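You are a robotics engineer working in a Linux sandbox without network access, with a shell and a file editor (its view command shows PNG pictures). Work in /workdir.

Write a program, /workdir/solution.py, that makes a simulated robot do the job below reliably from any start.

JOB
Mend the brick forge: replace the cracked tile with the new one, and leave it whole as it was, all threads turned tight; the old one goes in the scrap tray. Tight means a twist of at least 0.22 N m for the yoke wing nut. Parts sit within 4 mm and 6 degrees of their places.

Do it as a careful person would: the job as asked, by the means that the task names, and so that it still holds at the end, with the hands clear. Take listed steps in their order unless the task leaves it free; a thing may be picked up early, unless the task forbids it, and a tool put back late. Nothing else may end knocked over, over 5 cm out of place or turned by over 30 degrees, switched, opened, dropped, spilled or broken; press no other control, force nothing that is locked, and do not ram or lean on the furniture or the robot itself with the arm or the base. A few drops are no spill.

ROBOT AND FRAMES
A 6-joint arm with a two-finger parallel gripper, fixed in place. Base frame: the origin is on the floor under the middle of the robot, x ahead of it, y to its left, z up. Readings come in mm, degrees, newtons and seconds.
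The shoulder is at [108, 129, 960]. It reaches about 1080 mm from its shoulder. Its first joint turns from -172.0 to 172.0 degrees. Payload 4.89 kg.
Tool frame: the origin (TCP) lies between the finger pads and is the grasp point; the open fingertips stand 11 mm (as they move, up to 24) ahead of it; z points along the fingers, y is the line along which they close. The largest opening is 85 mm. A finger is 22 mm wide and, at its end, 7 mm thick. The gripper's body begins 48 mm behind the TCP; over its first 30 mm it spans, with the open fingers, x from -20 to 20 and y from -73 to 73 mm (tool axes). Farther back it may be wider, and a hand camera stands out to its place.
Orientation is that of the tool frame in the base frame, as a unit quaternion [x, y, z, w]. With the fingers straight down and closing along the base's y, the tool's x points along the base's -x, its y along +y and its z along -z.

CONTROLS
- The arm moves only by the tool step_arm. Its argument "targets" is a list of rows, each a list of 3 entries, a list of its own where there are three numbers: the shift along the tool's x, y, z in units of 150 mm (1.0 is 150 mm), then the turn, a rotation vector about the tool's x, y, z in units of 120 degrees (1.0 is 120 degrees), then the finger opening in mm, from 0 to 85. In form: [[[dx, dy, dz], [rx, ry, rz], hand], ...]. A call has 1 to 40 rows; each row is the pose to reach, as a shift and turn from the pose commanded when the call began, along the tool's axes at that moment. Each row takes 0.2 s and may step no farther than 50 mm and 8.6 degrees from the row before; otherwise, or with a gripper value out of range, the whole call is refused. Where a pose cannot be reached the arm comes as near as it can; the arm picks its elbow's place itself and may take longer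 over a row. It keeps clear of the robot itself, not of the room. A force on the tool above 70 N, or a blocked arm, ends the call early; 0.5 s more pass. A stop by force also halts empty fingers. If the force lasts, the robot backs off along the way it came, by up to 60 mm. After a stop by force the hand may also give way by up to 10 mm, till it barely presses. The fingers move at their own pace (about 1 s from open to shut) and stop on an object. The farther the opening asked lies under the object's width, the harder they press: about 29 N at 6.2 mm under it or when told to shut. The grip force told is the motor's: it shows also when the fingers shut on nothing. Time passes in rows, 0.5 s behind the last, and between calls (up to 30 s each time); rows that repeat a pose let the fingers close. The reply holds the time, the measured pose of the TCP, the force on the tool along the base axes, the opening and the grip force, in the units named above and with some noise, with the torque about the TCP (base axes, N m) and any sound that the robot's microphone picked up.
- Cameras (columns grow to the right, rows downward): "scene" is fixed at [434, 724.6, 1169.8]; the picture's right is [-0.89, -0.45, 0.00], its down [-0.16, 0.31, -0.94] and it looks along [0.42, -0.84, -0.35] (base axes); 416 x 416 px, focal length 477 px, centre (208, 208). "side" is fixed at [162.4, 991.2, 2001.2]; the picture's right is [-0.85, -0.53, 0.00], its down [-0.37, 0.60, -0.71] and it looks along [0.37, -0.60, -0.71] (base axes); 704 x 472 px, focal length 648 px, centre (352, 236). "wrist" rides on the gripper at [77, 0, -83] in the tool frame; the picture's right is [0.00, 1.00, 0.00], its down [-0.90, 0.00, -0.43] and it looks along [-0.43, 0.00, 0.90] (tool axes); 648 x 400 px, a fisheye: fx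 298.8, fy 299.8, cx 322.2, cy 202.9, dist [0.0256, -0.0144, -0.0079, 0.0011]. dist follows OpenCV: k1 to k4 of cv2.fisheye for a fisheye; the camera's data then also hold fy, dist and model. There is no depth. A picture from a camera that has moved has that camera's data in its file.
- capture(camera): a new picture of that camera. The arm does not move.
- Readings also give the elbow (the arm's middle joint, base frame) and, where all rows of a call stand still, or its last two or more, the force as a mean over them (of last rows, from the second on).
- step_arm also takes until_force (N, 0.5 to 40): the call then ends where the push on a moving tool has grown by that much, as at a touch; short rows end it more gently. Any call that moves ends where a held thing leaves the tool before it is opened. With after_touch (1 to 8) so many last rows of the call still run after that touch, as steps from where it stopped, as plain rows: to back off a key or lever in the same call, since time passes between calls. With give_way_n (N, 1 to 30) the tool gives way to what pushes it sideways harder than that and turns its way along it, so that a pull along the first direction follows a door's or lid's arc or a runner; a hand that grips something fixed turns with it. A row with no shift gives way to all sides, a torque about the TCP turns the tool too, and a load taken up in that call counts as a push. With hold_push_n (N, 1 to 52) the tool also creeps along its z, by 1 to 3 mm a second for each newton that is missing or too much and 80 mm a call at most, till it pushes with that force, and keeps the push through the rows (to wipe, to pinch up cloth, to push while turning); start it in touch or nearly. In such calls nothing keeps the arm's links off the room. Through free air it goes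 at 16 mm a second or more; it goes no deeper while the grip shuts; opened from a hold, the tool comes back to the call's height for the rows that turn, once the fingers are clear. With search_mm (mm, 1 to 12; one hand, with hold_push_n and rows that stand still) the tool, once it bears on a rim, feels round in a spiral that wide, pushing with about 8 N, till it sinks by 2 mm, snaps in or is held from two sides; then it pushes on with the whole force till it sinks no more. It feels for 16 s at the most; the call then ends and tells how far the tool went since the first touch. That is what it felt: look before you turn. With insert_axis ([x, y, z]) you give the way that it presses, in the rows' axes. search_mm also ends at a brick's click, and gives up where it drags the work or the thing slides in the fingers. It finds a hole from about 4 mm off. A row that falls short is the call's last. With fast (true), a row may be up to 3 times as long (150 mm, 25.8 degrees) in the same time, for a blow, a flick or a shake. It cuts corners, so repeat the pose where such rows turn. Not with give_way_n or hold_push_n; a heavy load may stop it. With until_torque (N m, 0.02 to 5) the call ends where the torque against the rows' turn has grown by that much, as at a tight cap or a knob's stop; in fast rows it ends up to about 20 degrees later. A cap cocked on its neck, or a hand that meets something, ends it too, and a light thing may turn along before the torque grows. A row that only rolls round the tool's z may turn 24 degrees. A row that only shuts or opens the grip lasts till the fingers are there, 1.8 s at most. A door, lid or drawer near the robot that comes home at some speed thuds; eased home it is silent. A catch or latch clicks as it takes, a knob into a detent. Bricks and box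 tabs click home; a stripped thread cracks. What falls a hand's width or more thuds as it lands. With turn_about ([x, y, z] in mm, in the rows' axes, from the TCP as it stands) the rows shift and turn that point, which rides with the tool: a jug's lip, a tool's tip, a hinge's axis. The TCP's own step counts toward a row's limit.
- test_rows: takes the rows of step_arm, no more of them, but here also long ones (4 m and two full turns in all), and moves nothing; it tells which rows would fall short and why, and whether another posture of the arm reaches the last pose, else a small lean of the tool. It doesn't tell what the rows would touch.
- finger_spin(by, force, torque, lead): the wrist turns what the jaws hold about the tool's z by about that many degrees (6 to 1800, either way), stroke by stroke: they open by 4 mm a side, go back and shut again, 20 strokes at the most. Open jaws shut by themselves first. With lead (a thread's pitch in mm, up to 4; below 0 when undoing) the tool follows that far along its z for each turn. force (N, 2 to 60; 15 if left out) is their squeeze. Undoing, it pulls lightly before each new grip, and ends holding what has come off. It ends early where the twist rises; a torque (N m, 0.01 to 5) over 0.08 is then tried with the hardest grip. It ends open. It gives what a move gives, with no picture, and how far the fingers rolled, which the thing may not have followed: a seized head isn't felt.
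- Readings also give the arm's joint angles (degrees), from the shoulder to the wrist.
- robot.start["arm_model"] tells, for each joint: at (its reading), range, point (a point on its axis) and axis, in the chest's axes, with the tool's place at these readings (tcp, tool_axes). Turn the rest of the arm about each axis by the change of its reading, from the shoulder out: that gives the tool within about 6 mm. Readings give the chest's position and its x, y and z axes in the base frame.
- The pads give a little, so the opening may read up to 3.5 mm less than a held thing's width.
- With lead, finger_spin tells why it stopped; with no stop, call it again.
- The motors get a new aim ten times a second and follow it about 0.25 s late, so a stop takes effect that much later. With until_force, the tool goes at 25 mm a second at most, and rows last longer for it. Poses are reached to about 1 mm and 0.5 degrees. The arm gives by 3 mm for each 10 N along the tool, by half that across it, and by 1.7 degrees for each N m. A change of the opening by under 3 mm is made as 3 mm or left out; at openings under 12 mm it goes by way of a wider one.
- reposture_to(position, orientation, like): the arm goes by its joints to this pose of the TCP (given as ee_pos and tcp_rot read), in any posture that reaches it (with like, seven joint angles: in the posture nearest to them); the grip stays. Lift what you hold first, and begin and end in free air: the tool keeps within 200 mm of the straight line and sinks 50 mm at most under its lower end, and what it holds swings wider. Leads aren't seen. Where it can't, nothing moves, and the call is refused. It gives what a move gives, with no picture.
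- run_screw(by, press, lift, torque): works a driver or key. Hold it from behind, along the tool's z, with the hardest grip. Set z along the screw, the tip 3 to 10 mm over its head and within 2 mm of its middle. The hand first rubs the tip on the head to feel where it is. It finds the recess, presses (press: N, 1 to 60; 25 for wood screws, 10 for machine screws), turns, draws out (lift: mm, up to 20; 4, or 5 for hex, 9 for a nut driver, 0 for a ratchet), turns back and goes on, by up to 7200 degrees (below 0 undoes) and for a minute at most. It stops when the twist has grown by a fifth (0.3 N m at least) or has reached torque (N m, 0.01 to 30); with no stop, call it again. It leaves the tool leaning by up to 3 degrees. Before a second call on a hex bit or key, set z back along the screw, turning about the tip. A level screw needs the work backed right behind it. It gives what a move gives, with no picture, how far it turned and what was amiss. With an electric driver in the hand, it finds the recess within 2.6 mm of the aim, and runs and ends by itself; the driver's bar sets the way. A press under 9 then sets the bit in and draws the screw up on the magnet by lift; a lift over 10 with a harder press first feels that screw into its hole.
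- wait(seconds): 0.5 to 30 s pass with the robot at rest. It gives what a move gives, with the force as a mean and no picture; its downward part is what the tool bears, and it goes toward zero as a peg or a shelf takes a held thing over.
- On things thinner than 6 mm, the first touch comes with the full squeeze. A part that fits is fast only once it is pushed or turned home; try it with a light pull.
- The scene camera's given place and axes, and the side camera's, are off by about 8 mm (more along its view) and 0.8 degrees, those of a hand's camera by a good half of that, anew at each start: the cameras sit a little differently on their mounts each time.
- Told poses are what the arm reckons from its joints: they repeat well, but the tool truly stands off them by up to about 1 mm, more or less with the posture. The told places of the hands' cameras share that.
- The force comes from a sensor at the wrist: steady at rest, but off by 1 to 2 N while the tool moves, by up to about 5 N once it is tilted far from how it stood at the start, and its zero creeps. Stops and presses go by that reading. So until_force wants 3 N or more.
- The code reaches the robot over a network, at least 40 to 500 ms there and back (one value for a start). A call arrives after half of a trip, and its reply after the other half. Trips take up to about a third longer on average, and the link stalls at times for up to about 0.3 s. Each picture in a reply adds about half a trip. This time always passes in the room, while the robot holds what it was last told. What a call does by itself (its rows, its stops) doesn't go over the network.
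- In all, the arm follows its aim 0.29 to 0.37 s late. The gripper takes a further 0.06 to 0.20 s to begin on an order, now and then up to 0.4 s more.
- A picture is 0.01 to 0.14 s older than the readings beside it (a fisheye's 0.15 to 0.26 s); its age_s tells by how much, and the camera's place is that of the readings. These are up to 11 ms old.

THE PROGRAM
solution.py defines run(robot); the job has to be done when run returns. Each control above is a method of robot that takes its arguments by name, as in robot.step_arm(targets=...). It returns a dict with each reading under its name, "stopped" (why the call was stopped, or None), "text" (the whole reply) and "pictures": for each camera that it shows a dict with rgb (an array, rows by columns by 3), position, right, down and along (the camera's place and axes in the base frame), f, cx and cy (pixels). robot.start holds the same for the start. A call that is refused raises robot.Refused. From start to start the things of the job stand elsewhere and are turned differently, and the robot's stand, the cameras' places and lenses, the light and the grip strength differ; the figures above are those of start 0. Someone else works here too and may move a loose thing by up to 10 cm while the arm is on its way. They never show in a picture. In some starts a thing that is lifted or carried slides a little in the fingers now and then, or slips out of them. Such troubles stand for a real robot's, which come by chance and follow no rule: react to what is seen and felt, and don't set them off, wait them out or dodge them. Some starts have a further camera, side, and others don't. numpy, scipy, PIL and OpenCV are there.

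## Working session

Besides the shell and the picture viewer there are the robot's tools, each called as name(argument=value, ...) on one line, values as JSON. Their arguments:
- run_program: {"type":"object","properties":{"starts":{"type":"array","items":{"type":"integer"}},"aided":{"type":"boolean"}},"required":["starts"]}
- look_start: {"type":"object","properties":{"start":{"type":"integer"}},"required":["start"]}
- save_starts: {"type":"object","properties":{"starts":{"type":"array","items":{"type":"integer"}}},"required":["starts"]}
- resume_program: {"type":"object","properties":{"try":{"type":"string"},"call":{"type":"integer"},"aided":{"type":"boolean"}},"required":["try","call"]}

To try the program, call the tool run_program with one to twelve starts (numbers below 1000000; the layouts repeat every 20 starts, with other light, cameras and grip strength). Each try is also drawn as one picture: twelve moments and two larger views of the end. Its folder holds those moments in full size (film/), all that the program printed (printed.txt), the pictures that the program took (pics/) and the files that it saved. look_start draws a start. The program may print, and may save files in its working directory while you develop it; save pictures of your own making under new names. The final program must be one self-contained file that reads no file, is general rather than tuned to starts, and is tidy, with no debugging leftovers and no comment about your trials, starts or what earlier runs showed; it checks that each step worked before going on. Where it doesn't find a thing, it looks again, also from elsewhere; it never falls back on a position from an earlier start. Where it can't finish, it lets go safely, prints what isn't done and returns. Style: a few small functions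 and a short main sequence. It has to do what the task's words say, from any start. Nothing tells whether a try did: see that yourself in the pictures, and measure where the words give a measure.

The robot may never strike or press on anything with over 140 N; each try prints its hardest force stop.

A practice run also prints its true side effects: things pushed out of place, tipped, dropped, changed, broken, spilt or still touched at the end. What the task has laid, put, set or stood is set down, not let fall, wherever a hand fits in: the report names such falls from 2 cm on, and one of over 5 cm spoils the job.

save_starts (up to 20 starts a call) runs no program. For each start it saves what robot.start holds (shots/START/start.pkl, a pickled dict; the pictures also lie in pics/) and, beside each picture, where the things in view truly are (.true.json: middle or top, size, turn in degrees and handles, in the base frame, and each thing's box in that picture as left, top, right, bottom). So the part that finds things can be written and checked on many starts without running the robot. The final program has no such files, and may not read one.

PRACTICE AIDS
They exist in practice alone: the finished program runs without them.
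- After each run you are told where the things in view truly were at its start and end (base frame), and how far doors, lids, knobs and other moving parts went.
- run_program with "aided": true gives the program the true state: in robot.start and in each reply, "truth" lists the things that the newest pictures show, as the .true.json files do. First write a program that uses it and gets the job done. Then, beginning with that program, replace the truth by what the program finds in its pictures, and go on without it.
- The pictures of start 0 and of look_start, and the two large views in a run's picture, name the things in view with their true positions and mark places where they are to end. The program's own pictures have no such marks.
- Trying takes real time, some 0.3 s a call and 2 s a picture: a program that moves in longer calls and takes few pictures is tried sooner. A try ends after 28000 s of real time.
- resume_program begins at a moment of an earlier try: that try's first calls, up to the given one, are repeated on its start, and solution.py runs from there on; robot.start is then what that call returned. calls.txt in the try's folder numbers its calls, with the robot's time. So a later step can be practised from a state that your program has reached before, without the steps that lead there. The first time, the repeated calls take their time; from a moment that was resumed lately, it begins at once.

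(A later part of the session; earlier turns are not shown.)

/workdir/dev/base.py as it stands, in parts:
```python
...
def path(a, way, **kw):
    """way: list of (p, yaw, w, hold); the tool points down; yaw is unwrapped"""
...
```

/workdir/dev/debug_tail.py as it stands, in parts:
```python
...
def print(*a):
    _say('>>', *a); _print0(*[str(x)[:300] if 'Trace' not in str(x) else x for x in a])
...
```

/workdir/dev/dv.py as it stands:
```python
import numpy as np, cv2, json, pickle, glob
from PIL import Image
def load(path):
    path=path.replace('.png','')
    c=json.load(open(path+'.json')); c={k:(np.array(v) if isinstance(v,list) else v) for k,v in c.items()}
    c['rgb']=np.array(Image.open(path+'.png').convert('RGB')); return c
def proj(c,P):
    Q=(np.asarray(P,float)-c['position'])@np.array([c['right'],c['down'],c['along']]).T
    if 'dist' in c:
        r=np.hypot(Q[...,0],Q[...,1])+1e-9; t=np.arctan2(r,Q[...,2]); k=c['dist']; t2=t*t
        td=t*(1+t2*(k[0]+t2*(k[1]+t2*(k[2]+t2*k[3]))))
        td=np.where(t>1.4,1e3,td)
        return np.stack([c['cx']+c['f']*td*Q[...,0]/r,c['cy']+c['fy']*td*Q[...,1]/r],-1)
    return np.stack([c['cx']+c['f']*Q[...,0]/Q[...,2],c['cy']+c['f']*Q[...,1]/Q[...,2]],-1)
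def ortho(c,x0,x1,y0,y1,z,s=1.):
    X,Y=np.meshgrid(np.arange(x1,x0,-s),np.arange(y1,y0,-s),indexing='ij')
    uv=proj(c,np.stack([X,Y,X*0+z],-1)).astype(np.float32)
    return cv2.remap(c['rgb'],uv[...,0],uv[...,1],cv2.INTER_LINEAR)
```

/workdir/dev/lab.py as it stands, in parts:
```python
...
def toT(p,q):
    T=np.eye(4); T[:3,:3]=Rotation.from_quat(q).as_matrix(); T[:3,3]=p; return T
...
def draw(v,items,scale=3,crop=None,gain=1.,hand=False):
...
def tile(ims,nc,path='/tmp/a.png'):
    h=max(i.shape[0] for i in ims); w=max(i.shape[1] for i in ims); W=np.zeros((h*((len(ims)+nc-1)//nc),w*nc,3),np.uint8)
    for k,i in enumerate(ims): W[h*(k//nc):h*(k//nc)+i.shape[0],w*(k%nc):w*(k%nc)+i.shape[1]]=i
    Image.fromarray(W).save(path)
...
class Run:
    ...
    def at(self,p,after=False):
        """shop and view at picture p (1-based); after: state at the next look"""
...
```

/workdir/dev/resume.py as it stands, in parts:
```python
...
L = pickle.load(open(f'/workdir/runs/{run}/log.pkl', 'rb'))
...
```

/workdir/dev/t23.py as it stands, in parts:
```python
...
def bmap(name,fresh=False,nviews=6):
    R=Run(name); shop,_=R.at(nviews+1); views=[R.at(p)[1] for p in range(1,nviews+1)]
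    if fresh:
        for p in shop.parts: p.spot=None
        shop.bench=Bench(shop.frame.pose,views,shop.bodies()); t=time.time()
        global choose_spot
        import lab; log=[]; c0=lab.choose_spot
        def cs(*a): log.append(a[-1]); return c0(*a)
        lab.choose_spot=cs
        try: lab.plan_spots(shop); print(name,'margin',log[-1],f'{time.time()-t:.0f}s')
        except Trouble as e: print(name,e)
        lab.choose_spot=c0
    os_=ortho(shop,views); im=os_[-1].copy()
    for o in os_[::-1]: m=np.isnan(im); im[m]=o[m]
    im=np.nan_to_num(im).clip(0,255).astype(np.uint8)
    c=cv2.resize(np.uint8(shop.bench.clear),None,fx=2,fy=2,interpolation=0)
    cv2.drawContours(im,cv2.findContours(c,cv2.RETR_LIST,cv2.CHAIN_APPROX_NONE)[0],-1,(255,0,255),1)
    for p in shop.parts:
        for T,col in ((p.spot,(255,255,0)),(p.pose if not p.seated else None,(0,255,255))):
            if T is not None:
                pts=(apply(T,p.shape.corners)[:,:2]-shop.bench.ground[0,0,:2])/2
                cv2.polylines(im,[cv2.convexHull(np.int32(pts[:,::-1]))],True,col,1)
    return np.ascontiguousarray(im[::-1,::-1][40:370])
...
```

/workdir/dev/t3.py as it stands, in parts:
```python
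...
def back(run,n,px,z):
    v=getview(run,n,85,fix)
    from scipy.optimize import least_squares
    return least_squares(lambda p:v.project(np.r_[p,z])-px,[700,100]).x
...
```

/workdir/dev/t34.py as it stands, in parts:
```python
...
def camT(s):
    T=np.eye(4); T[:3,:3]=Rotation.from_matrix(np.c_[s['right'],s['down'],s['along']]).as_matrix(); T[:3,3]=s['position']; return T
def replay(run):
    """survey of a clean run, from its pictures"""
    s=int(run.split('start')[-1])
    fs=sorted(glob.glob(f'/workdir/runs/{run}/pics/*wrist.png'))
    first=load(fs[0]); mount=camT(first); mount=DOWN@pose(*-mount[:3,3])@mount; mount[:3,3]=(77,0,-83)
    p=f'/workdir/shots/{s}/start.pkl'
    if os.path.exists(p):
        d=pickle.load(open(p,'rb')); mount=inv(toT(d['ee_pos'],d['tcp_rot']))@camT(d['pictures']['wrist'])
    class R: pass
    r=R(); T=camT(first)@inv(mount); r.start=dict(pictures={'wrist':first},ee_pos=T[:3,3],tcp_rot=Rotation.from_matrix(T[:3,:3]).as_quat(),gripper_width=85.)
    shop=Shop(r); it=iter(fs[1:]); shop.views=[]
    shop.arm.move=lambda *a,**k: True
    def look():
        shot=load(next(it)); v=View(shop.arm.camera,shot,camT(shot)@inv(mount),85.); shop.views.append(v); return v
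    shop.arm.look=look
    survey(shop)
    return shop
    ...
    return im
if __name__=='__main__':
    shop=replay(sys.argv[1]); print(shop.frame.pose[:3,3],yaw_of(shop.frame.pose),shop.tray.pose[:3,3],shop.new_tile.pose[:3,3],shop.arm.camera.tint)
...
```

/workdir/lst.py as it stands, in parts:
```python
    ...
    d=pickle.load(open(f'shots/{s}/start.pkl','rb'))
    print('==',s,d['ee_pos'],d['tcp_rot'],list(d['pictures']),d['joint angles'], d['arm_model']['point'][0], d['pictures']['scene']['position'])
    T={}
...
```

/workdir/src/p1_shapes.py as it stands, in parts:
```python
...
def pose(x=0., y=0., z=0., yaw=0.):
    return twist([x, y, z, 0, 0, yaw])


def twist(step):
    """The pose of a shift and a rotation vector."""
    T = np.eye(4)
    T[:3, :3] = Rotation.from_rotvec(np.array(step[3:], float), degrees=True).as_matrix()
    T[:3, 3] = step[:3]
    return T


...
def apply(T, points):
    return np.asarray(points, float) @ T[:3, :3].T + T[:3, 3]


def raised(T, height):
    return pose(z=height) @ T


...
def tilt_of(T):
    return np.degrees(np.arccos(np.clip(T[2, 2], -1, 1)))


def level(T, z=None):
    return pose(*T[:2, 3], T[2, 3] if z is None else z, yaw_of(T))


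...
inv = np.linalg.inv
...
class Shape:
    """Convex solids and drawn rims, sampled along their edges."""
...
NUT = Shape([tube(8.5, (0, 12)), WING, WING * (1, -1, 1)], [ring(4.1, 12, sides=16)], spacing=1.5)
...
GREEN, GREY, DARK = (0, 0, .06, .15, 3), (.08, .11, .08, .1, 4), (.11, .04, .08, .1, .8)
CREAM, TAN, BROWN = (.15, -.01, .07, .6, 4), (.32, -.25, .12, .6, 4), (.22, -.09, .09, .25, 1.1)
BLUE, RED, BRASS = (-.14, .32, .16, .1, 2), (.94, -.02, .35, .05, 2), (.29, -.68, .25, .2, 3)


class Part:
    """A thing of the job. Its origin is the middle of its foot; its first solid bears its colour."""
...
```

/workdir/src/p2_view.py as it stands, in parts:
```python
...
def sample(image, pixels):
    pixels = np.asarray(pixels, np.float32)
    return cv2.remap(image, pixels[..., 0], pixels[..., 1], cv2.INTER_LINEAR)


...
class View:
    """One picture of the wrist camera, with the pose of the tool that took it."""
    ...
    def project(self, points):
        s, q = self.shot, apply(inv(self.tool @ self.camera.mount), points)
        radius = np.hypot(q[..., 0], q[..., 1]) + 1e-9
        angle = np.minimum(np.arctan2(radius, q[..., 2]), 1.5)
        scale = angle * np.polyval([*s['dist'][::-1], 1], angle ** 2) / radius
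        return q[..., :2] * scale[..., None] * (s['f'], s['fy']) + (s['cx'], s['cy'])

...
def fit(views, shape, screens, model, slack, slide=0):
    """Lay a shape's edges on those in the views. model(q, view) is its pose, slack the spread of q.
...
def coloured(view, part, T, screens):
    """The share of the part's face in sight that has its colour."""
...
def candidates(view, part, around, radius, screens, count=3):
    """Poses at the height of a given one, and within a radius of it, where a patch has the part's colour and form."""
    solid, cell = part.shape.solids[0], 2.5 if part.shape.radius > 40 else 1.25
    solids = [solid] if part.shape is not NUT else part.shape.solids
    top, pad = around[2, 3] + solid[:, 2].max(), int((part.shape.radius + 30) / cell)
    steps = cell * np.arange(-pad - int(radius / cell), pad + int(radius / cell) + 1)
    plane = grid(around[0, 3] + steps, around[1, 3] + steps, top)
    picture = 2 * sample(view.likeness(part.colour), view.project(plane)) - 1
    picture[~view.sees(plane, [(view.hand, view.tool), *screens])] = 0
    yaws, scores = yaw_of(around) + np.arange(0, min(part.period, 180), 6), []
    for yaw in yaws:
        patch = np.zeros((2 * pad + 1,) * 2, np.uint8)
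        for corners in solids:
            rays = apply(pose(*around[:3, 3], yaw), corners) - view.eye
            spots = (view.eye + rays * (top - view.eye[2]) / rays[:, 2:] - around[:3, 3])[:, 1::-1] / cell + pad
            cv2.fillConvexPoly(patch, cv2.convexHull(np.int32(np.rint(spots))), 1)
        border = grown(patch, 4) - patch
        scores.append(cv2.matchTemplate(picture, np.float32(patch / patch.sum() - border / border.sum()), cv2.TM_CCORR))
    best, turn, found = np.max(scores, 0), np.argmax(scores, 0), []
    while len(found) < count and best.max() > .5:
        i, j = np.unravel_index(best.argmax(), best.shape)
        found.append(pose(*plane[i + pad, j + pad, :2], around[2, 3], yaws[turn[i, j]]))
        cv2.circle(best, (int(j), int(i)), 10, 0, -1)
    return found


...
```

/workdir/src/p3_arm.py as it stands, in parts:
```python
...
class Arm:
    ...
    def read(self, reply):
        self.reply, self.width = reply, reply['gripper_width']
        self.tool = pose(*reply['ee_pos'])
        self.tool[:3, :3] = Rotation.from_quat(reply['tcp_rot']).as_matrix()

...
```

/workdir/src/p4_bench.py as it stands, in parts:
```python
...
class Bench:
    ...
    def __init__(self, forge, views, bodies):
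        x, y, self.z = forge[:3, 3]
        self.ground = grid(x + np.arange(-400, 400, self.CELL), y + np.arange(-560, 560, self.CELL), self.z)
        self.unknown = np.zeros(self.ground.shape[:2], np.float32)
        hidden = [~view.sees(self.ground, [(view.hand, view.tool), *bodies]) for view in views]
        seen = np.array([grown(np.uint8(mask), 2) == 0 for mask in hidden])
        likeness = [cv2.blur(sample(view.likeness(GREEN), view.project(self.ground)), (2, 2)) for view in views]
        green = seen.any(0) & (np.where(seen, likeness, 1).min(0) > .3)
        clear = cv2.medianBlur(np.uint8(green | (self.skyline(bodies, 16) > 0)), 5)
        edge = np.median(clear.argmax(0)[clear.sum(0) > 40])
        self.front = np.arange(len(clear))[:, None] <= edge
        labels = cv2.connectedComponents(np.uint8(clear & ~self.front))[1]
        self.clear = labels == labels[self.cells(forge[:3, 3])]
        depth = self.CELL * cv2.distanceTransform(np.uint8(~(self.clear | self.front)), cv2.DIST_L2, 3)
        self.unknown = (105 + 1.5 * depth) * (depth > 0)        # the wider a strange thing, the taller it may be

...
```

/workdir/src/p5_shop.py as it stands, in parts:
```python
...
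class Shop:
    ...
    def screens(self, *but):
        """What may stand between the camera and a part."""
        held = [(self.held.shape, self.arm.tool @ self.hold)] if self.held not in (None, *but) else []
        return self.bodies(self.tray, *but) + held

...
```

View /tmp/a.png

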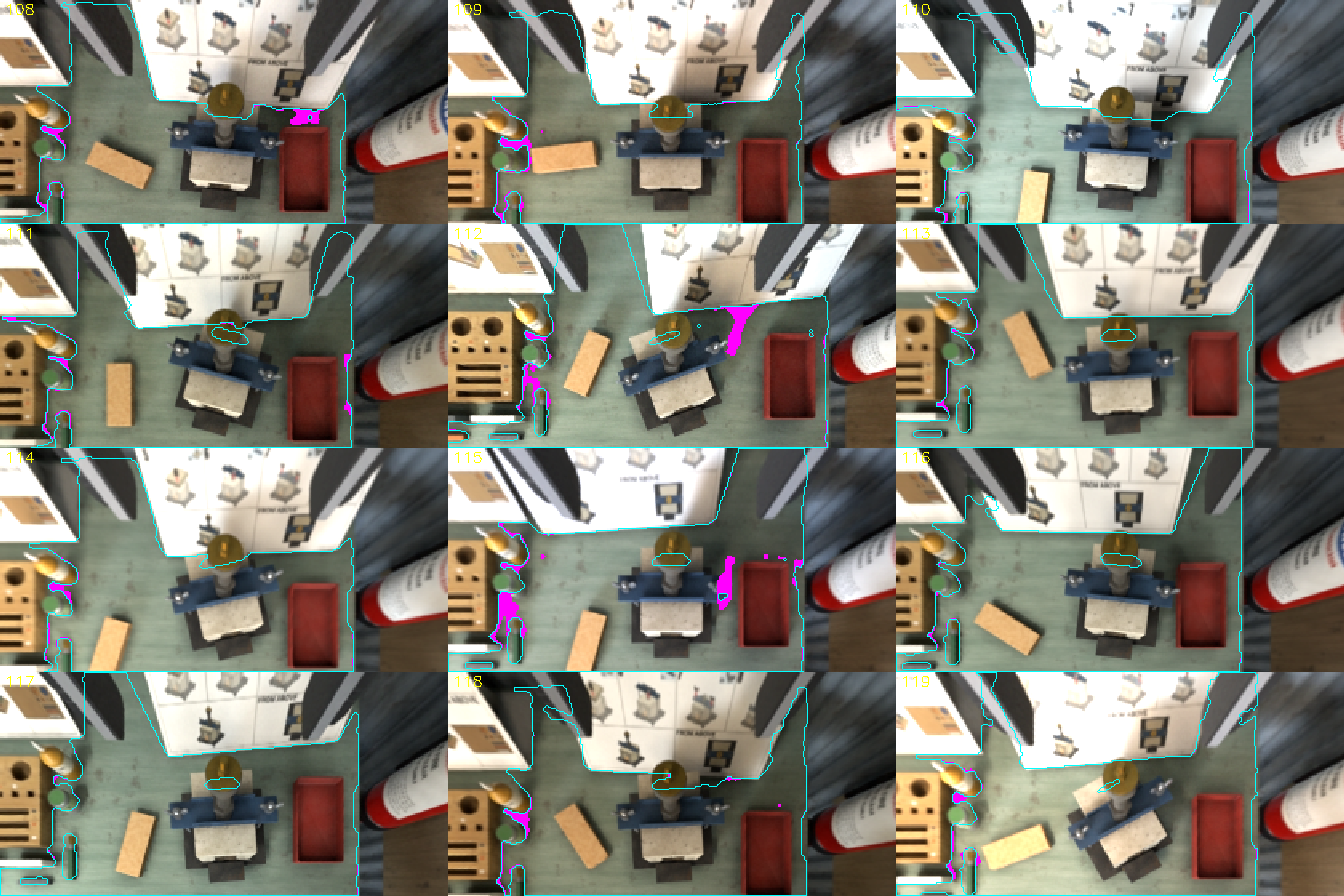

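```bash
cd /workdir/dev && ls ../runs/021_start123/pics | tail -16 | tr '\n' ' '; cat > t39.py <<'EOF'
from lab import *
fs=sorted(glob.glob('/workdir/runs/021_start123/pics/*wrist.png'))[-8:]
ims=[]
for f in fs[:6]:
    im=np.array(Image.open(f).convert('RGB')); cv2.putText(im,os.path.basename(f),(4,14),0,.5,(255,255,0),1); ims.append(im)
tile(ims,2)
EOF
python3 t39.py; cat slips.py; cat inject.py
```

```text
420_wrist.json 420_wrist.png 423_wrist.json 423_wrist.png 427_wrist.json 427_wrist.png 438_wrist.json 438_wrist.png 441_wrist.json 441_wrist.png 444_wrist.json 444_wrist.png 447_wrist.json 447_wrist.png 450_wrist.json 450_wrist.png import pickle,glob,sys,re,numpy as np
for g in sys.argv[1:]:
  for d in sorted(glob.glob('/workdir/runs/'+g)):
    try: L=pickle.load(open(d+'/log.pkl','rb')); C=L['calls']
    except Exception: continue
    for i,c in enumerate(C):
        if c[0]=='move' and c[8] and 'left the tool' in c[8]:
            j=max(k for k in range(i) if C[k][0]=='move' and C[k][3][1]==0 and (C[k-1][0]!='move' or C[k-1][3][1]>0))
            name=[s for s in L['steps'] if s and s[0]<=i][-1]
            print(d.split('/')[-1],name[2],name[1],'c',i+1,'after grip',f'{c[10]-C[j][10]:.1f}s',(c[4][:3,3]-C[j][4][:3,3]).round(),'w',c[5],C[i+1][5] if C[i+1][0]=='move' else '', re.findall(r'sound[^\n]*|thud[^\n]*',c[9])[:1])


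# ---- injected drops (development only)
_rng = np.random.default_rng()
_att1, _send1, _trav1 = attempt, Arm.send, travel
def attempt(shop, step, part):
    if 'rng' not in _S:
        _S['rng'] = np.random.default_rng(int(shop.frame.pose[0, 3] * 1000))
    first = part is shop.burner and step.__name__ == 'remove'
    _S['drop'] = step.__name__ != 'clamp' and _S['rng'].random() < (.08 if part in (shop.burner, *shop.nuts) else .3)
    _att1(shop, step, part)
def travel(shop, goal):
    _S['carry'] = bool(shop.held and _S.get('drop'))
    try: _trav1(shop, goal)
    finally: _S['carry'] = False
def _send(self, rows, **stops):
    if _S.get('carry') and len(rows) > 5:
        shop = _S['shop']; _S['carry'] = _S['drop'] = False
        k = int(_S['rng'].choice([_S['rng'].integers(1, 5), _S['rng'].integers(1, len(rows)), len(rows) - 1]))
        rows = rows + [rows[-1]] * 3
        _send1(self, rows[:k] + [(T, shop.held.width + 8) for T, _ in rows[k:k + 3]], **stops)
        _say('INJECT', shop.held.name, k, len(rows), (self.tool @ shop.hold)[:3, 3])
        return False
    return _send1(self, rows, **stops)
Arm.send = _send
```

View /tmp/a.png

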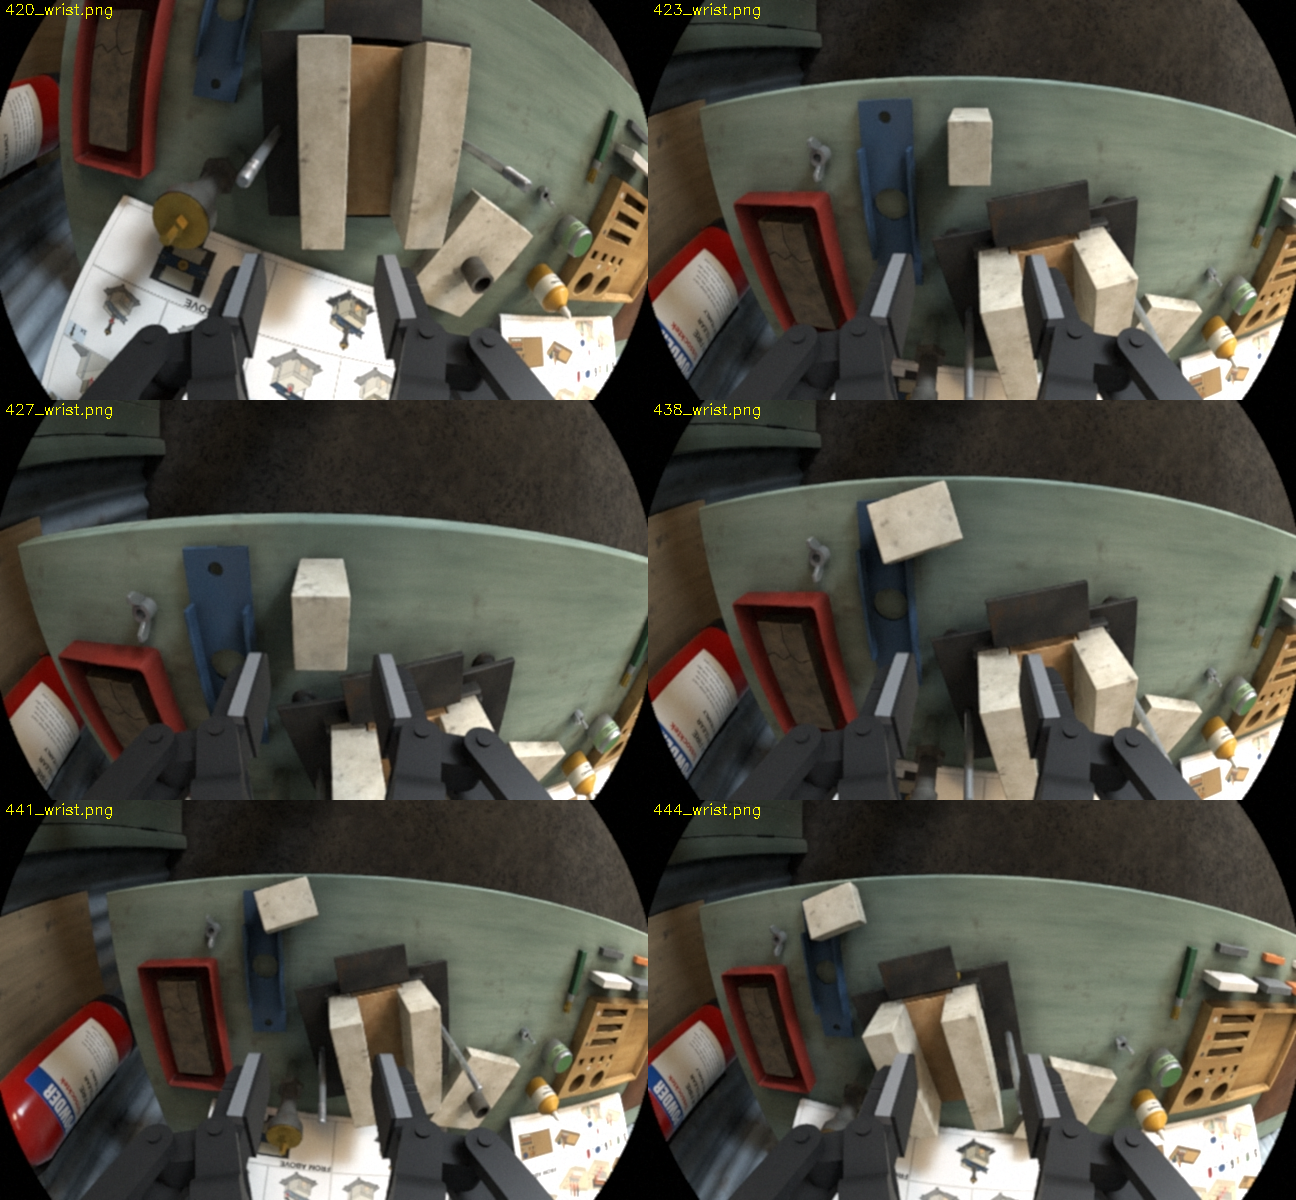

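```bash
cd /workdir/dev && python3 slips.py '01[2-8]_*' '020_*' | cut -c1-170; grep -H "not in the fingers\|askew" ../runs/021_*/printed.txt; grep -H "Stopped" ../runs/019_*/printed.txt | cut -c1-110; grep -h "INJECT" ../runs/019_*/trace.txt | cut -c1-90
```

```text
014_start7 park right wing nut c 89 after grip 9.8s [-202.  294.   32.] w 0.0 0.0 ['thud']
014_start7 park back brick c 267 after grip 56.2s [ 259. -268.  -24.] w 47.2 44.9 []
014_start7 park back brick c 274 after grip 68.2s [ 255. -272.  -25.] w 46.8 44.9 []
014_start7 park back brick c 283 after grip 84.4s [ 268. -274.  -26.] w 47.5 44.9 []
014_start7 park back brick c 290 after grip 96.4s [ 271. -275.  -26.] w 46.8 44.9 []
014_start7 park back brick c 297 after grip 108.6s [ 270. -274.  -26.] w 47.2 44.9 []
016_start11 install new tile c 310 after grip 12.6s [-31. 250. 119.] w 8.0 0.0 []
016_start15 remove back brick c 332 after grip 2.6s [ 94. -13.  27.] w 0.0 0.0 ['thud']
017_start15 remove roof c 184 after grip 2.9s [ 4. 10. 78.] w 0.0 0.0 []
017_start19 remove burner c 20 after grip 7.8s [-136.  312.  -25.] w 8.9 0.0 ['thud']
017_start19 install new tile c 274 after grip 3.6s [  1.   0. 161.] w 21.5 0.0 []
017_start34 install yoke c 346 after grip 2.9s [ -0.  -0. 153.] w 11.5 0.0 []
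018_start43 install yoke c 358 after grip 3.3s [  0.   1. 181.] w 2.9 0.0 []
018_start45 remove yoke c 167 after grip 1.7s [-0. -0. 24.] w 30.1 30.1 []
018_start48 install new tile c 265 after grip 3.1s [  0.   0. 135.] w 0.9 0.0 []
018_start48 install yoke c 361 after grip 3.0s [  0.   0. 172.] w 0.0 0.0 []
020_start108 remove left wing nut c 163 after grip 9.6s [ 55. 256. -53.] w 0.0 0.0 ['thud']
020_start108 remove yoke c 196 after grip 2.3s [ 0.  0. 44.] w 18.0 0.0 []
020_start110 install left wall c 329 after grip 2.9s [ 0.  0. 82.] w 0.0 0.0 []
020_start110 install right wall c 364 after grip 2.8s [ 0. -1. 82.] w 0.0 0.0 []
../runs/021_start118/printed.txt:Trying again: the yoke is not in the fingers.
../runs/021_start119/printed.txt:Trying again: the yoke is not in the fingers.
../runs/021_start123/printed.txt:Trying again: the right wall is not in the fingers.
../runs/021_start123/printed.txt:Trying again: the back brick is not in the fingers.
../runs/019_start60/printed.txt:Stopped: the back brick was not found. Not done: install the back brick, insta
../runs/019_start61/printed.txt:Stopped: the burner was not found. Not done: remove the burner, remove the rig
../runs/019_start63/printed.txt:Stopped: the yoke was not found. Not done: remove the yoke, remove the roof, r
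../runs/019_start65/printed.txt:Stopped: the left wall was not found. Not done: remove the left wall, remove t
../runs/019_start66/printed.txt:Stopped: the yoke was not found. Not done: remove the yoke, remove the roof, r
../runs/019_start67/printed.txt:Stopped: could not install the new tile. Not done: install the new tile, insta
../runs/019_start68/printed.txt:Stopped: the burner was not found. Not done: remove the burner, remove the rig
../runs/019_start69/printed.txt:Stopped: the rows must be a list of 1 to 40 entries. Not done: install the new
../runs/019_start73/printed.txt:Stopped: the yoke was not found. Not done: remove the yoke, remove the roof, r
[80s c20 p7] INJECT burner 22 26 [719.  158.9 830. ]
[695s c294 p41] INJECT left wall 37 41 [806.5  83.  805.5]
[812s c367 p53] INJECT back brick 13 34 [843.7 237.2 873.6]
[88s c20 p7] INJECT burner 36 40 [700.2 382.7 830.6]
[445s c168 p16] INJECT yoke 31 35 [ 647.6 -202.4  829.3]
[1054s c460 p67] INJECT right wing nut 22 43 [673.7  88.  923.1]
[472s c168 p16] INJECT yoke 4 27 [777.6 -70.1 934. ]
[628s c248 p31] INJECT cracked tile 32 36 [ 760.5 -184.9  833.9]
[719s c294 p41] INJECT left wall 1 26 [653.7 -31.7 807. ]
[861s c369 p57] INJECT roof 3 39 [751.8 286.8 843.2]
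[74s c20 p7] INJECT burner 2 33 [759.4 134.1 934.4]
[548s c213 p24] INJECT roof 17 31 [626.  279.  923.6]
[688s c275 p36] INJECT left wall 36 40 [858.4 -41.  829.1]
[664s c265 p35] INJECT new tile 28 43 [737.3  -2.7 923.7]
[78s c20 p7] INJECT burner 4 42 [763.2  13.  934. ]
[481s c184 p19] INJECT roof 8 32 [774.1 195.4 924.2]
[550s c214 p25] INJECT back brick 30 34 [689.3  28.6 830.2]
[718s c265 p35] INJECT new tile 1 39 [843.5 350.6 812. ]
[785s c294 p41] INJECT left wall 25 29 [784.3 185.7 805.7]
[1588s c621 p76] INJECT burner 3 30 [911.8  35.1 841.4]
[472s c168 p16] INJECT yoke 8 35 [784.2 149.9 935.4]
```

```bash
cd /workdir/dev && cat > t39.py <<'EOF'
from lab import *
ims=[]
for s in (60,61,63,65,66,67,68,69,73):
    fs=sorted(glob.glob(f'/workdir/runs/019_start{s}/pics/*wrist.png'))
    f=fs[-5] if s not in (67,69) else fs[-2]
    im=np.array(Image.open(f).convert('RGB'))[:330,90:560].copy(); cv2.putText(im,f'{s} p{len(fs)}',(4,14),0,.5,(255,255,0),1); ims.append(im)
tile(ims,3)
d=pickle.load(open('/workdir/shots/123/start.pkl','rb'))
for j in d['arm_model']['joints'] if 'joints' in d['arm_model'] else d['arm_model']: print(j)
EOF
python3 t39.py
```

```text
at
range
point
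axis
slides
tcp
tool_axes
```

View /tmp/a.png

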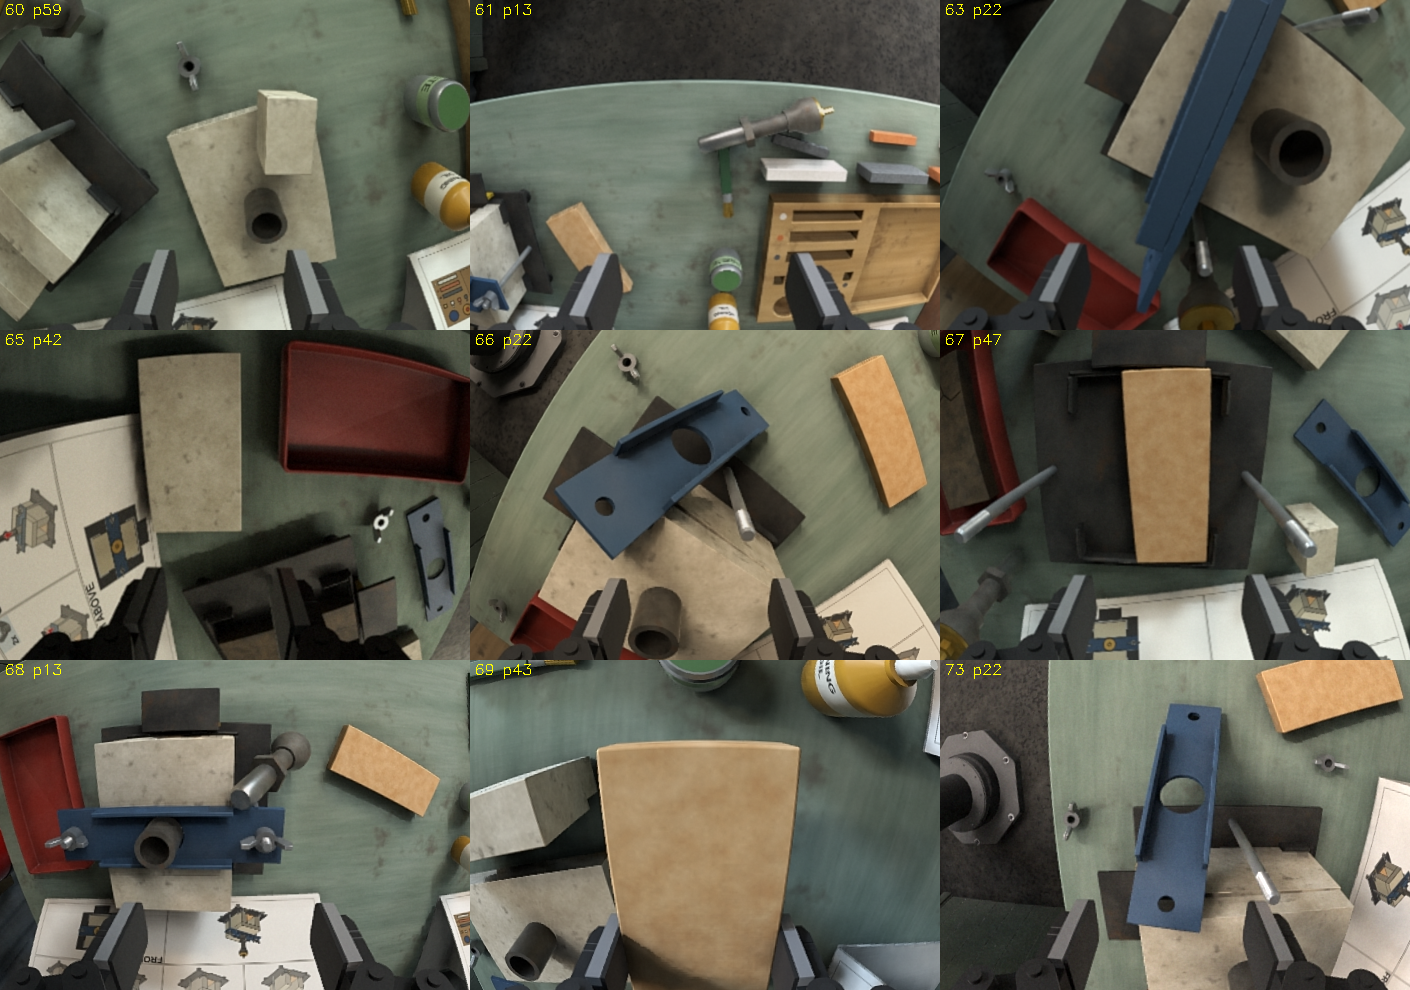

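```bash
cd /workdir && cp -r src dev/old/src_021 && python3 - <<'EOF'
import re
def sub(f,a,b):
    s=open(f).read(); assert s.count(a)==1,(f,a,s.count(a)); open(f,'w').write(s.replace(a,b))
sub('src/p1_shapes.py',"BLUE, RED, BRASS = (-.14, .32, .16, .1, 2), (.94, -.02, .35, .05, 2), (.29, -.68, .25, .2, 3)\n",
"BLUE, RED, BRASS = (-.14, .32, .16, .1, 2), (.94, -.02, .35, .05, 2), (.29, -.68, .25, .2, 3)\nSTAINED = (.04, -.06, .045, .15, 1.1)\n")
sub('src/p4_bench.py',"""        likeness = [cv2.blur(sample(view.likeness(GREEN), view.project(self.ground)), (2, 2)) for view in views]
""","""        likeness = [sample(np.maximum(v.likeness(GREEN), v.likeness(STAINED)), v.project(self.ground)) for v in views]
        likeness = [cv2.blur(image, (2, 2)) for image in likeness]
""")
EOF
cd dev; python3 - <<'EOF'
from lab import *
d=pickle.load(open('/workdir/shots/123/start.pkl','rb'))
for k,v in d['arm_model'].items(): print(k,np.array(v).tolist())
for s in (60,61,63,65,66,67,68,73):
    R=Run(f'019_start{s}'); l=R.L['looks'][-1]
    name={60:'back',61:'burner',63:'yoke',65:'stepped',66:'yoke',67:'new tile',68:'burner',73:'yoke'}[s]
    print(s,len(R.L['looks']),[{k:v for k,v in t.items() if k not in('box','name')} for t in (l['truth'] or []) if name in t['name']][:2])
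R=Run('020_start100'); C=R.L['calls']
for i in range(12,30):
    c=C[i]
    if c[0]=='move': print(i,c[1],c[4][:3,3].round(),c[5],c[6],c[7])
EOF
cat resume.py | head -30
```

```text
at [14.25, -14.92, 0.0, 114.51, 99.63, 89.98, 14.28]
range [[-170.0, 170.0], [-95.0, 112.0], [0.0, 0.0], [2.0, 164.0], [-66.0, 273.0], [-170.0, 170.0], [-175.0, 175.0]]
point [[60.0, 0.0, 0.0], [26.0, 133.8, 0.0], [26.0, 133.8, 0.0], [-47.8, -20.1, 410.7], [326.9, 75.0, 345.3], [295.6, 198.1, 345.3], [392.6, 222.8, 245.4]]
axis [[0.0, 0.0, 1.0], [-0.2462, 0.9692, 0.0], [0.0, 0.0, 0.0], [-0.2462, 0.9692, 0.0], [0.2462, -0.9692, 0.0], [-0.9692, -0.2462, -0.0006], [0.0005, 0.0006, -1.0]]
slides [False, False, False, False, False, False, False]
tcp [392.6, 222.8, 103.4]
tool_axes [[-1.0, 0.0005, -0.0005], [0.0005, 1.0, 0.0006], [0.0005, 0.0006, -1.0]]
60 58 [{'centre': [840.0, 272.0, 793.0], 'size': [45.0, 28.0, 59.0], 'yaw': -17.0, 'tilt': 0, 'foot_top_z': [764.0, 823.0]}]
61 12 [{'centre': [709.0, 457.0, 762.0], 'size': [42.0, 42.0, 162.0], 'yaw': 18.0, 'tilt': 91, 'foot_top_z': [731.0, 793.0]}]
63 21 [{'centre': [770.0, -39.0, 893.0], 'size': [190.0, 46.0, 18.0], 'yaw': -69.0, 'tilt': 90, 'foot_top_z': [870.0, 916.0]}, {'centre': [675.0, -231.0, 751.0], 'size': [40.0, 17.0, 22.0], 'yaw': 0.0, 'tilt': 0, 'foot_top_z': [740.0, 762.0]}]
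65 41 [{'centre': [874.0, 366.0, 780.0], 'size': [32.0, 150.0, 80.0], 'yaw': -45.0, 'tilt': 0, 'foot_top_z': [740.0, 820.0]}, {'centre': [885.0, -51.0, 756.0], 'size': [32.0, 150.0, 80.0], 'yaw': -179.0, 'tilt': 90, 'foot_top_z': [740.0, 772.0]}]
66 21 [{'centre': [746.0, 199.0, 826.0], 'size': [190.0, 46.0, 18.0], 'yaw': -114.0, 'tilt': 56, 'foot_top_z': [740.0, 913.0]}, {'centre': [656.0, 206.0, 751.0], 'size': [40.0, 17.0, 22.0], 'yaw': -15.0, 'tilt': 0, 'foot_top_z': [740.0, 762.0]}]
67 46 [{'centre': [737.0, 16.0, 782.0], 'size': [58.0, 150.0, 20.0], 'yaw': -97.0, 'tilt': 5, 'foot_top_z': [766.0, 798.0]}]
68 12 [{'centre': [751.0, 58.0, 812.0], 'size': [42.0, 42.0, 162.0], 'yaw': 123.0, 'tilt': 151, 'foot_top_z': [730.0, 895.0]}]
73 21 [{'centre': [791.0, 154.0, 815.0], 'size': [190.0, 46.0, 18.0], 'yaw': -98.0, 'tilt': 44, 'foot_top_z': [740.0, 889.0]}, {'centre': [933.0, 181.0, 751.0], 'size': [40.0, 17.0, 22.0], 'yaw': 1.0, 'tilt': 0, 'foot_top_z': [740.0, 762.0]}]
12 1 [ 741.  247. 1065.] 85.3 [-0.8, -1.7, 0.5] [0.23, -0.11, 0.0]
13 10 [ 846.   55. 1127.] 85.3 [0.3, 0.7, -0.1] [-0.1, 0.05, -0.01]
15 1 [ 846.   56. 1127.] 70.6 [0.7, 0.5, 0.1] [-0.07, 0.11, 0.0]
16 1 [ 846.   56. 1127.] 70.6 [0.1, 0.5, 0.0] [-0.07, 0.02, 0.0]
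17 7 [ 823.   46. 1021.] 70.6 [0.1, -0.5, 0.6] [0.07, 0.02, -0.01]
18 9 [823.  46. 985.] 70.6 [-0.1, 0.0, 0.9] [0.0, -0.01, 0.01]
19 2 [823.  46. 985.] 41.8 [-0.2, -0.2, 0.7] [0.03, 0.0, -0.02]
20 13 [ 823.   46. 1045.] 41.8 [-0.1, -0.6, -2.9] [0.08, 0.0, -0.02]
21 2 [ 823.   46. 1066.] 41.8 [0.2, -0.7, -2.6] [0.12, 0.03, -0.02]
22 10 [911. 182. 962.] 41.8 [0.5, -1.2, -2.0] [0.17, 0.07, 0.0]
24 2 [910. 182. 962.] 41.8 [0.7, -0.9, -2.5] [0.14, 0.09, -0.02]
25 25 [910. 182. 871.] 41.8 [0.3, -0.2, -2.3] [0.02, 0.05, -0.01]
26 3 [910. 182. 872.] 41.8 [-0.2, -0.3, -2.4] [0.03, -0.02, -0.01]
27 2 [910. 182. 872.] 70.9 [0.1, -0.2, 0.3] [0.03, 0.03, -0.01]
28 3 [910. 182. 907.] 70.9 [0.2, -0.1, -0.5] [0.02, 0.02, -0.02]
29 1 [910. 182. 907.] 70.9 [0.0, -0.4, -0.6] [0.05, 0.0, -0.02]
"""resume.py RUN STEP [STOP]: build a solution.py that goes on from the start of a step of an earlier run"""
import sys, pickle, base64, zlib, subprocess, numpy as np
run, k = sys.argv[1], int(sys.argv[2]); stop = int(sys.argv[3]) if len(sys.argv) > 3 else -1
L = pickle.load(open(f'/workdir/runs/{run}/log.pkl', 'rb'))
if k < 0:
    for i, s in enumerate(L['steps']): print(i, s and s[:3])
    sys.exit()
call, name, step, st = L['steps'][k]
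back = 0
while L['calls'][call - 1 - back][0] == 'look': back += 1
def plain(o):
    if isinstance(o, np.ndarray): return ('A', o.dtype.str, o.shape, o.tobytes())
    if isinstance(o, np.generic): return o.item()
    if isinstance(o, dict): return {a: plain(b) for a, b in o.items()}
    if isinstance(o, (list, tuple)): return [plain(x) for x in o]
    return o
blob = base64.b64encode(zlib.compress(pickle.dumps(plain((st, L['bench'])), 2))).decode()
subprocess.run('/workdir/build.sh')
open('/workdir/solution.py', 'a').write(f'''
import base64 as _b, zlib as _z
def _un(o):
    if isinstance(o, tuple): return np.frombuffer(o[3], o[1]).reshape(o[2]).copy()
    if isinstance(o, dict): return {{a: _un(b) for a, b in o.items()}}
    if isinstance(o, list): return [_un(x) for x in o]
    return o
_st, _bench = _un(_pk.loads(_z.decompress(_b.b64decode("{blob}"))))
def _cam(self, *a): self.mount, self.tint = _st['mount'], _st['tint']
Camera.__init__ = _cam
def _arm(self, robot):
    self.robot, self.opening = robot, _st['opening']; self.read(robot.start); self.aim = _st['aim']; self.camera = Camera()
```

```bash
cd /workdir && python3 - <<'EOF'
def sub(f,a,b):
    s=open(f).read(); assert s.count(a)==1,(f,a,s.count(a)); open(f,'w').write(s.replace(a,b))
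sub('src/p2_view.py',"solids = [solid] if part.shape is not NUT else part.shape.solids","solids = part.shape.solids if part.colour is GREY else [solid]")
sub('src/p2_view.py',"np.arange(0, min(part.period, 180), 6)","np.arange(0, part.period, 6)")
EOF
cd dev; cat > t40.py <<'EOF'
from t34 import *
import lab
def tipped(part, spin, tip):
    lie = twist([0, 0, 0, 0, tip, 0]) @ pose(yaw=spin)
    corners = apply(lie, part.shape.corners)
    lie[:3, 3] = -corners.min(0) - np.ptp(corners, axis=0) * (.5, .5, 0)
    shape = Shape([apply(lie, s) for s in part.shape.solids], spacing=3)
    return Part(part.name, shape, GREY if part.colour is BRASS else part.colour, period=360), lie
def hunt(views, part, around, screens):
    found = []
    for spin, tip in [(0, 0), *product((0, 90), (25, 50, 90))]:
        other, lie = tipped(part, spin, tip)
        for z in range(0, 131, 26):
            for guess in candidates(views[1], other, raised(around, z), 130, screens, 2):
                guess = raised(guess, other.shape.height/2); back = pose(z=-other.shape.height/2) @ lie
                q, score = fit(views, part.shape, screens, lambda q, _: guess @ twist(q) @ back, np.array([10,10,12,12,12,8.]), 12)
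                found.append((score, spin, tip, z, guess @ twist(q) @ back))
    return sorted(found,key=lambda f:-f[0])
def case(s):
    if s==123:
        shop=replay('021_start123'); fs=sorted(glob.glob('/workdir/runs/021_start123/pics/*wrist.png'))[-5:]
        d=pickle.load(open('/workdir/shots/123/start.pkl','rb')); mount=inv(toT(d['ee_pos'],d['tcp_rot']))@camT(d['pictures']['wrist'])
        views=[View(shop.arm.camera,load(f),camT(load(f))@inv(mount),44.) for f in fs]
        z=shop.bench.z; shop.roof.pose=pose(929,161,z,-15); shop.yoke.pose=pose(722,-167,z,90); shop.burner.pose=pose(873,-135,z,0)
        shop.nuts[0].pose=pose(673,-231,z,91); shop.nuts[1].pose=pose(818,232,z,150); shop.new_tile.pose=shop.old_tile.pose; shop.old_tile.pose=raised(shop.tray.pose,4)
        shop.back.pose=pose(665,-90,z,90)
        return shop,shop.back,views
    R=Run(f'019_start{s}'); n=len(R.L['looks']); ps=range(n-4,n+1)
    shop,_=R.at(n); views=[R.at(p)[1] for p in ps]
    return shop,shop.P[{60:'back brick',61:'burner',63:'yoke',65:'left wall',66:'yoke',67:'new tile',68:'burner',73:'yoke'}[s]],views
if __name__=='__main__':
  ims=[]
  for s in map(int,sys.argv[1:]):
    shop,part,views=case(s); t=time.time()
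    F=hunt(views,part,level(part.pose,shop.bench.z),shop.screens(part))
    print(s,len(F),f'{time.time()-t:.0f}s')
    for sc,spin,tip,z,T in F[:4]: print('  ',round(sc,2),spin,tip,z,apply(T,(0,0,part.shape.height/2)),round(tilt_of(T)),[round(float(coloured(v,part,T,shop.screens(part))),2) for v in views])
    if F: ims+=[cv2.resize(draw(views[k],[(part.shape,F[0][-1])],2,True),(330,260)) for k in (0,2)]
  tile(ims,4)
EOF
OMP_NUM_THREADS=1 timeout 570 python3 t40.py 123 60 61 63 65 66 68 73
```

```text
123 84 32s
   0.68 0 90 26 [ 641.89 -136.45  763.63] 99 [0.14, 1.0, 0.1, 1.0, 0.12]
   0.68 0 90 0 [ 642.01 -136.49  763.41] 99 [0.14, 1.0, 0.1, 1.0, 0.12]
   0.64 0 90 26 [ 641.62 -136.36  764.31] 99 [0.14, 0.13, 0.11, 1.0, 0.11]
   0.63 90 50 52 [789.24 -65.7  822.07] 31 [0.98, 0.99, 1.0, 0.98, 0.99]
60 84 32s
   0.94 0 90 0 [954.41 271.7  752.17] 87 [0.95, 1.0, 1.0, 1.0, 1.0]
   0.92 0 90 26 [954.43 271.67 752.23] 87 [0.95, 1.0, 1.0, 1.0, 1.0]
   0.9 90 90 0 [960.54 270.52 745.65] 85 [0.99, 1.0, 1.0, 1.0, 1.0]
   0.89 0 50 0 [953.04 277.3  747.93] 61 [1.0, 0.77, 0.68, 0.78, 1.0]
61 84 20s
   0.38 0 90 0 [763.45 514.23 762.73] 92 [0.01, 0.01, 1.0, 0.02, 0.02]
   0.37 90 90 26 [763.5  514.26 761.37] 92 [0.01, 0.02, 1.0, 0.02, 0.02]
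   0.37 90 90 130 [726.51 504.67 891.85] 87 [0.05, 0.01, 1.0, 0.01, 0.14]
   0.37 90 90 0 [768.47 484.41 753.44] 84 [1.0, 1.0, 0.01, 1.0, 1.0]
63 57 13s
   0.63 0 90 130 [773.79 -48.85 893.94] 91 [0.6, 0.72, 1.0, 0.41, 0.52]
   0.35 90 90 0 [776.54 -26.5  842.77] 85 [1.0, 1.0, 1.0, 1.0, 1.0]
   0.31 90 25 0 [902.43 -12.2  784.18] 38 [1.0, 1.0, 1.0, 0.03, 1.0]
   0.3 90 90 52 [771.85 -48.49 884.75] 91 [1.0, 1.0, 1.0, 1.0, 1.0]
65 84 13s
   0.57 90 90 26 [884.7  -49.19 767.03] 90 [0.67, 0.81, 0.87, 0.81, 0.96]
   0.56 90 50 0 [883.42 -50.27 770.46] 45 [0.77, 0.9, 0.96, 0.85, 0.72]
   0.54 90 25 0 [874.45 -50.79 778.33] 24 [0.84, 0.9, 1.0, 0.82, 0.9]
   0.52 90 25 52 [877.49 -51.14 809.5 ] 28 [0.63, 0.82, 0.99, 0.7, 0.36]
66 77 14s
   0.38 90 90 0 [746.45 177.27 838.85] 94 [1.0, 1.0, 1.0, 1.0, 1.0]
   0.38 90 50 0 [747.65 199.25 829.06] 50 [0.77, 0.78, 0.79, 0.84, 0.76]
   0.33 90 25 0 [728.71 151.37 805.57] 17 [0.8, 0.82, 0.61, 0.45, 0.46]
   0.3 90 50 26 [747.18 200.62 830.94] 51 [0.76, 0.77, 0.77, 0.83, 0.79]
68 76 14s
   0.41 90 90 78 [912.93  24.63 797.55] 75 [0.01, 0.01, 1.0, 0.01, 0.01]
   0.37 90 90 104 [870.35  34.35 857.21] 87 [1.0, 1.0, 0.01, 1.0, 1.0]
   0.37 0 90 78 [926.82  23.92 773.07] 85 [0.01, 0.01, 1.0, 0.01, 1.0]
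   0.36 0 90 26 [713.43 -52.57 764.29] 93 [0.02, 0.01, 0.04, 1.0, 0.01]
73 78 13s
   0.92 90 50 0 [791.32 155.   815.6 ] 44 [0.85, 0.86, 0.84, 0.97, 0.84]
   0.48 90 50 0 [791.93  94.29 809.66] 52 [0.96, 0.94, 1.0, 0.95, 0.8]
   0.4 90 25 52 [788.31 149.66 828.26] 29 [0.74, 0.74, 0.83, 0.89, 0.71]
   0.37 0 90 78 [772.82 117.31 843.06] 92 [1.0, 1.0, 1.0, 0.04, 1.0]
```

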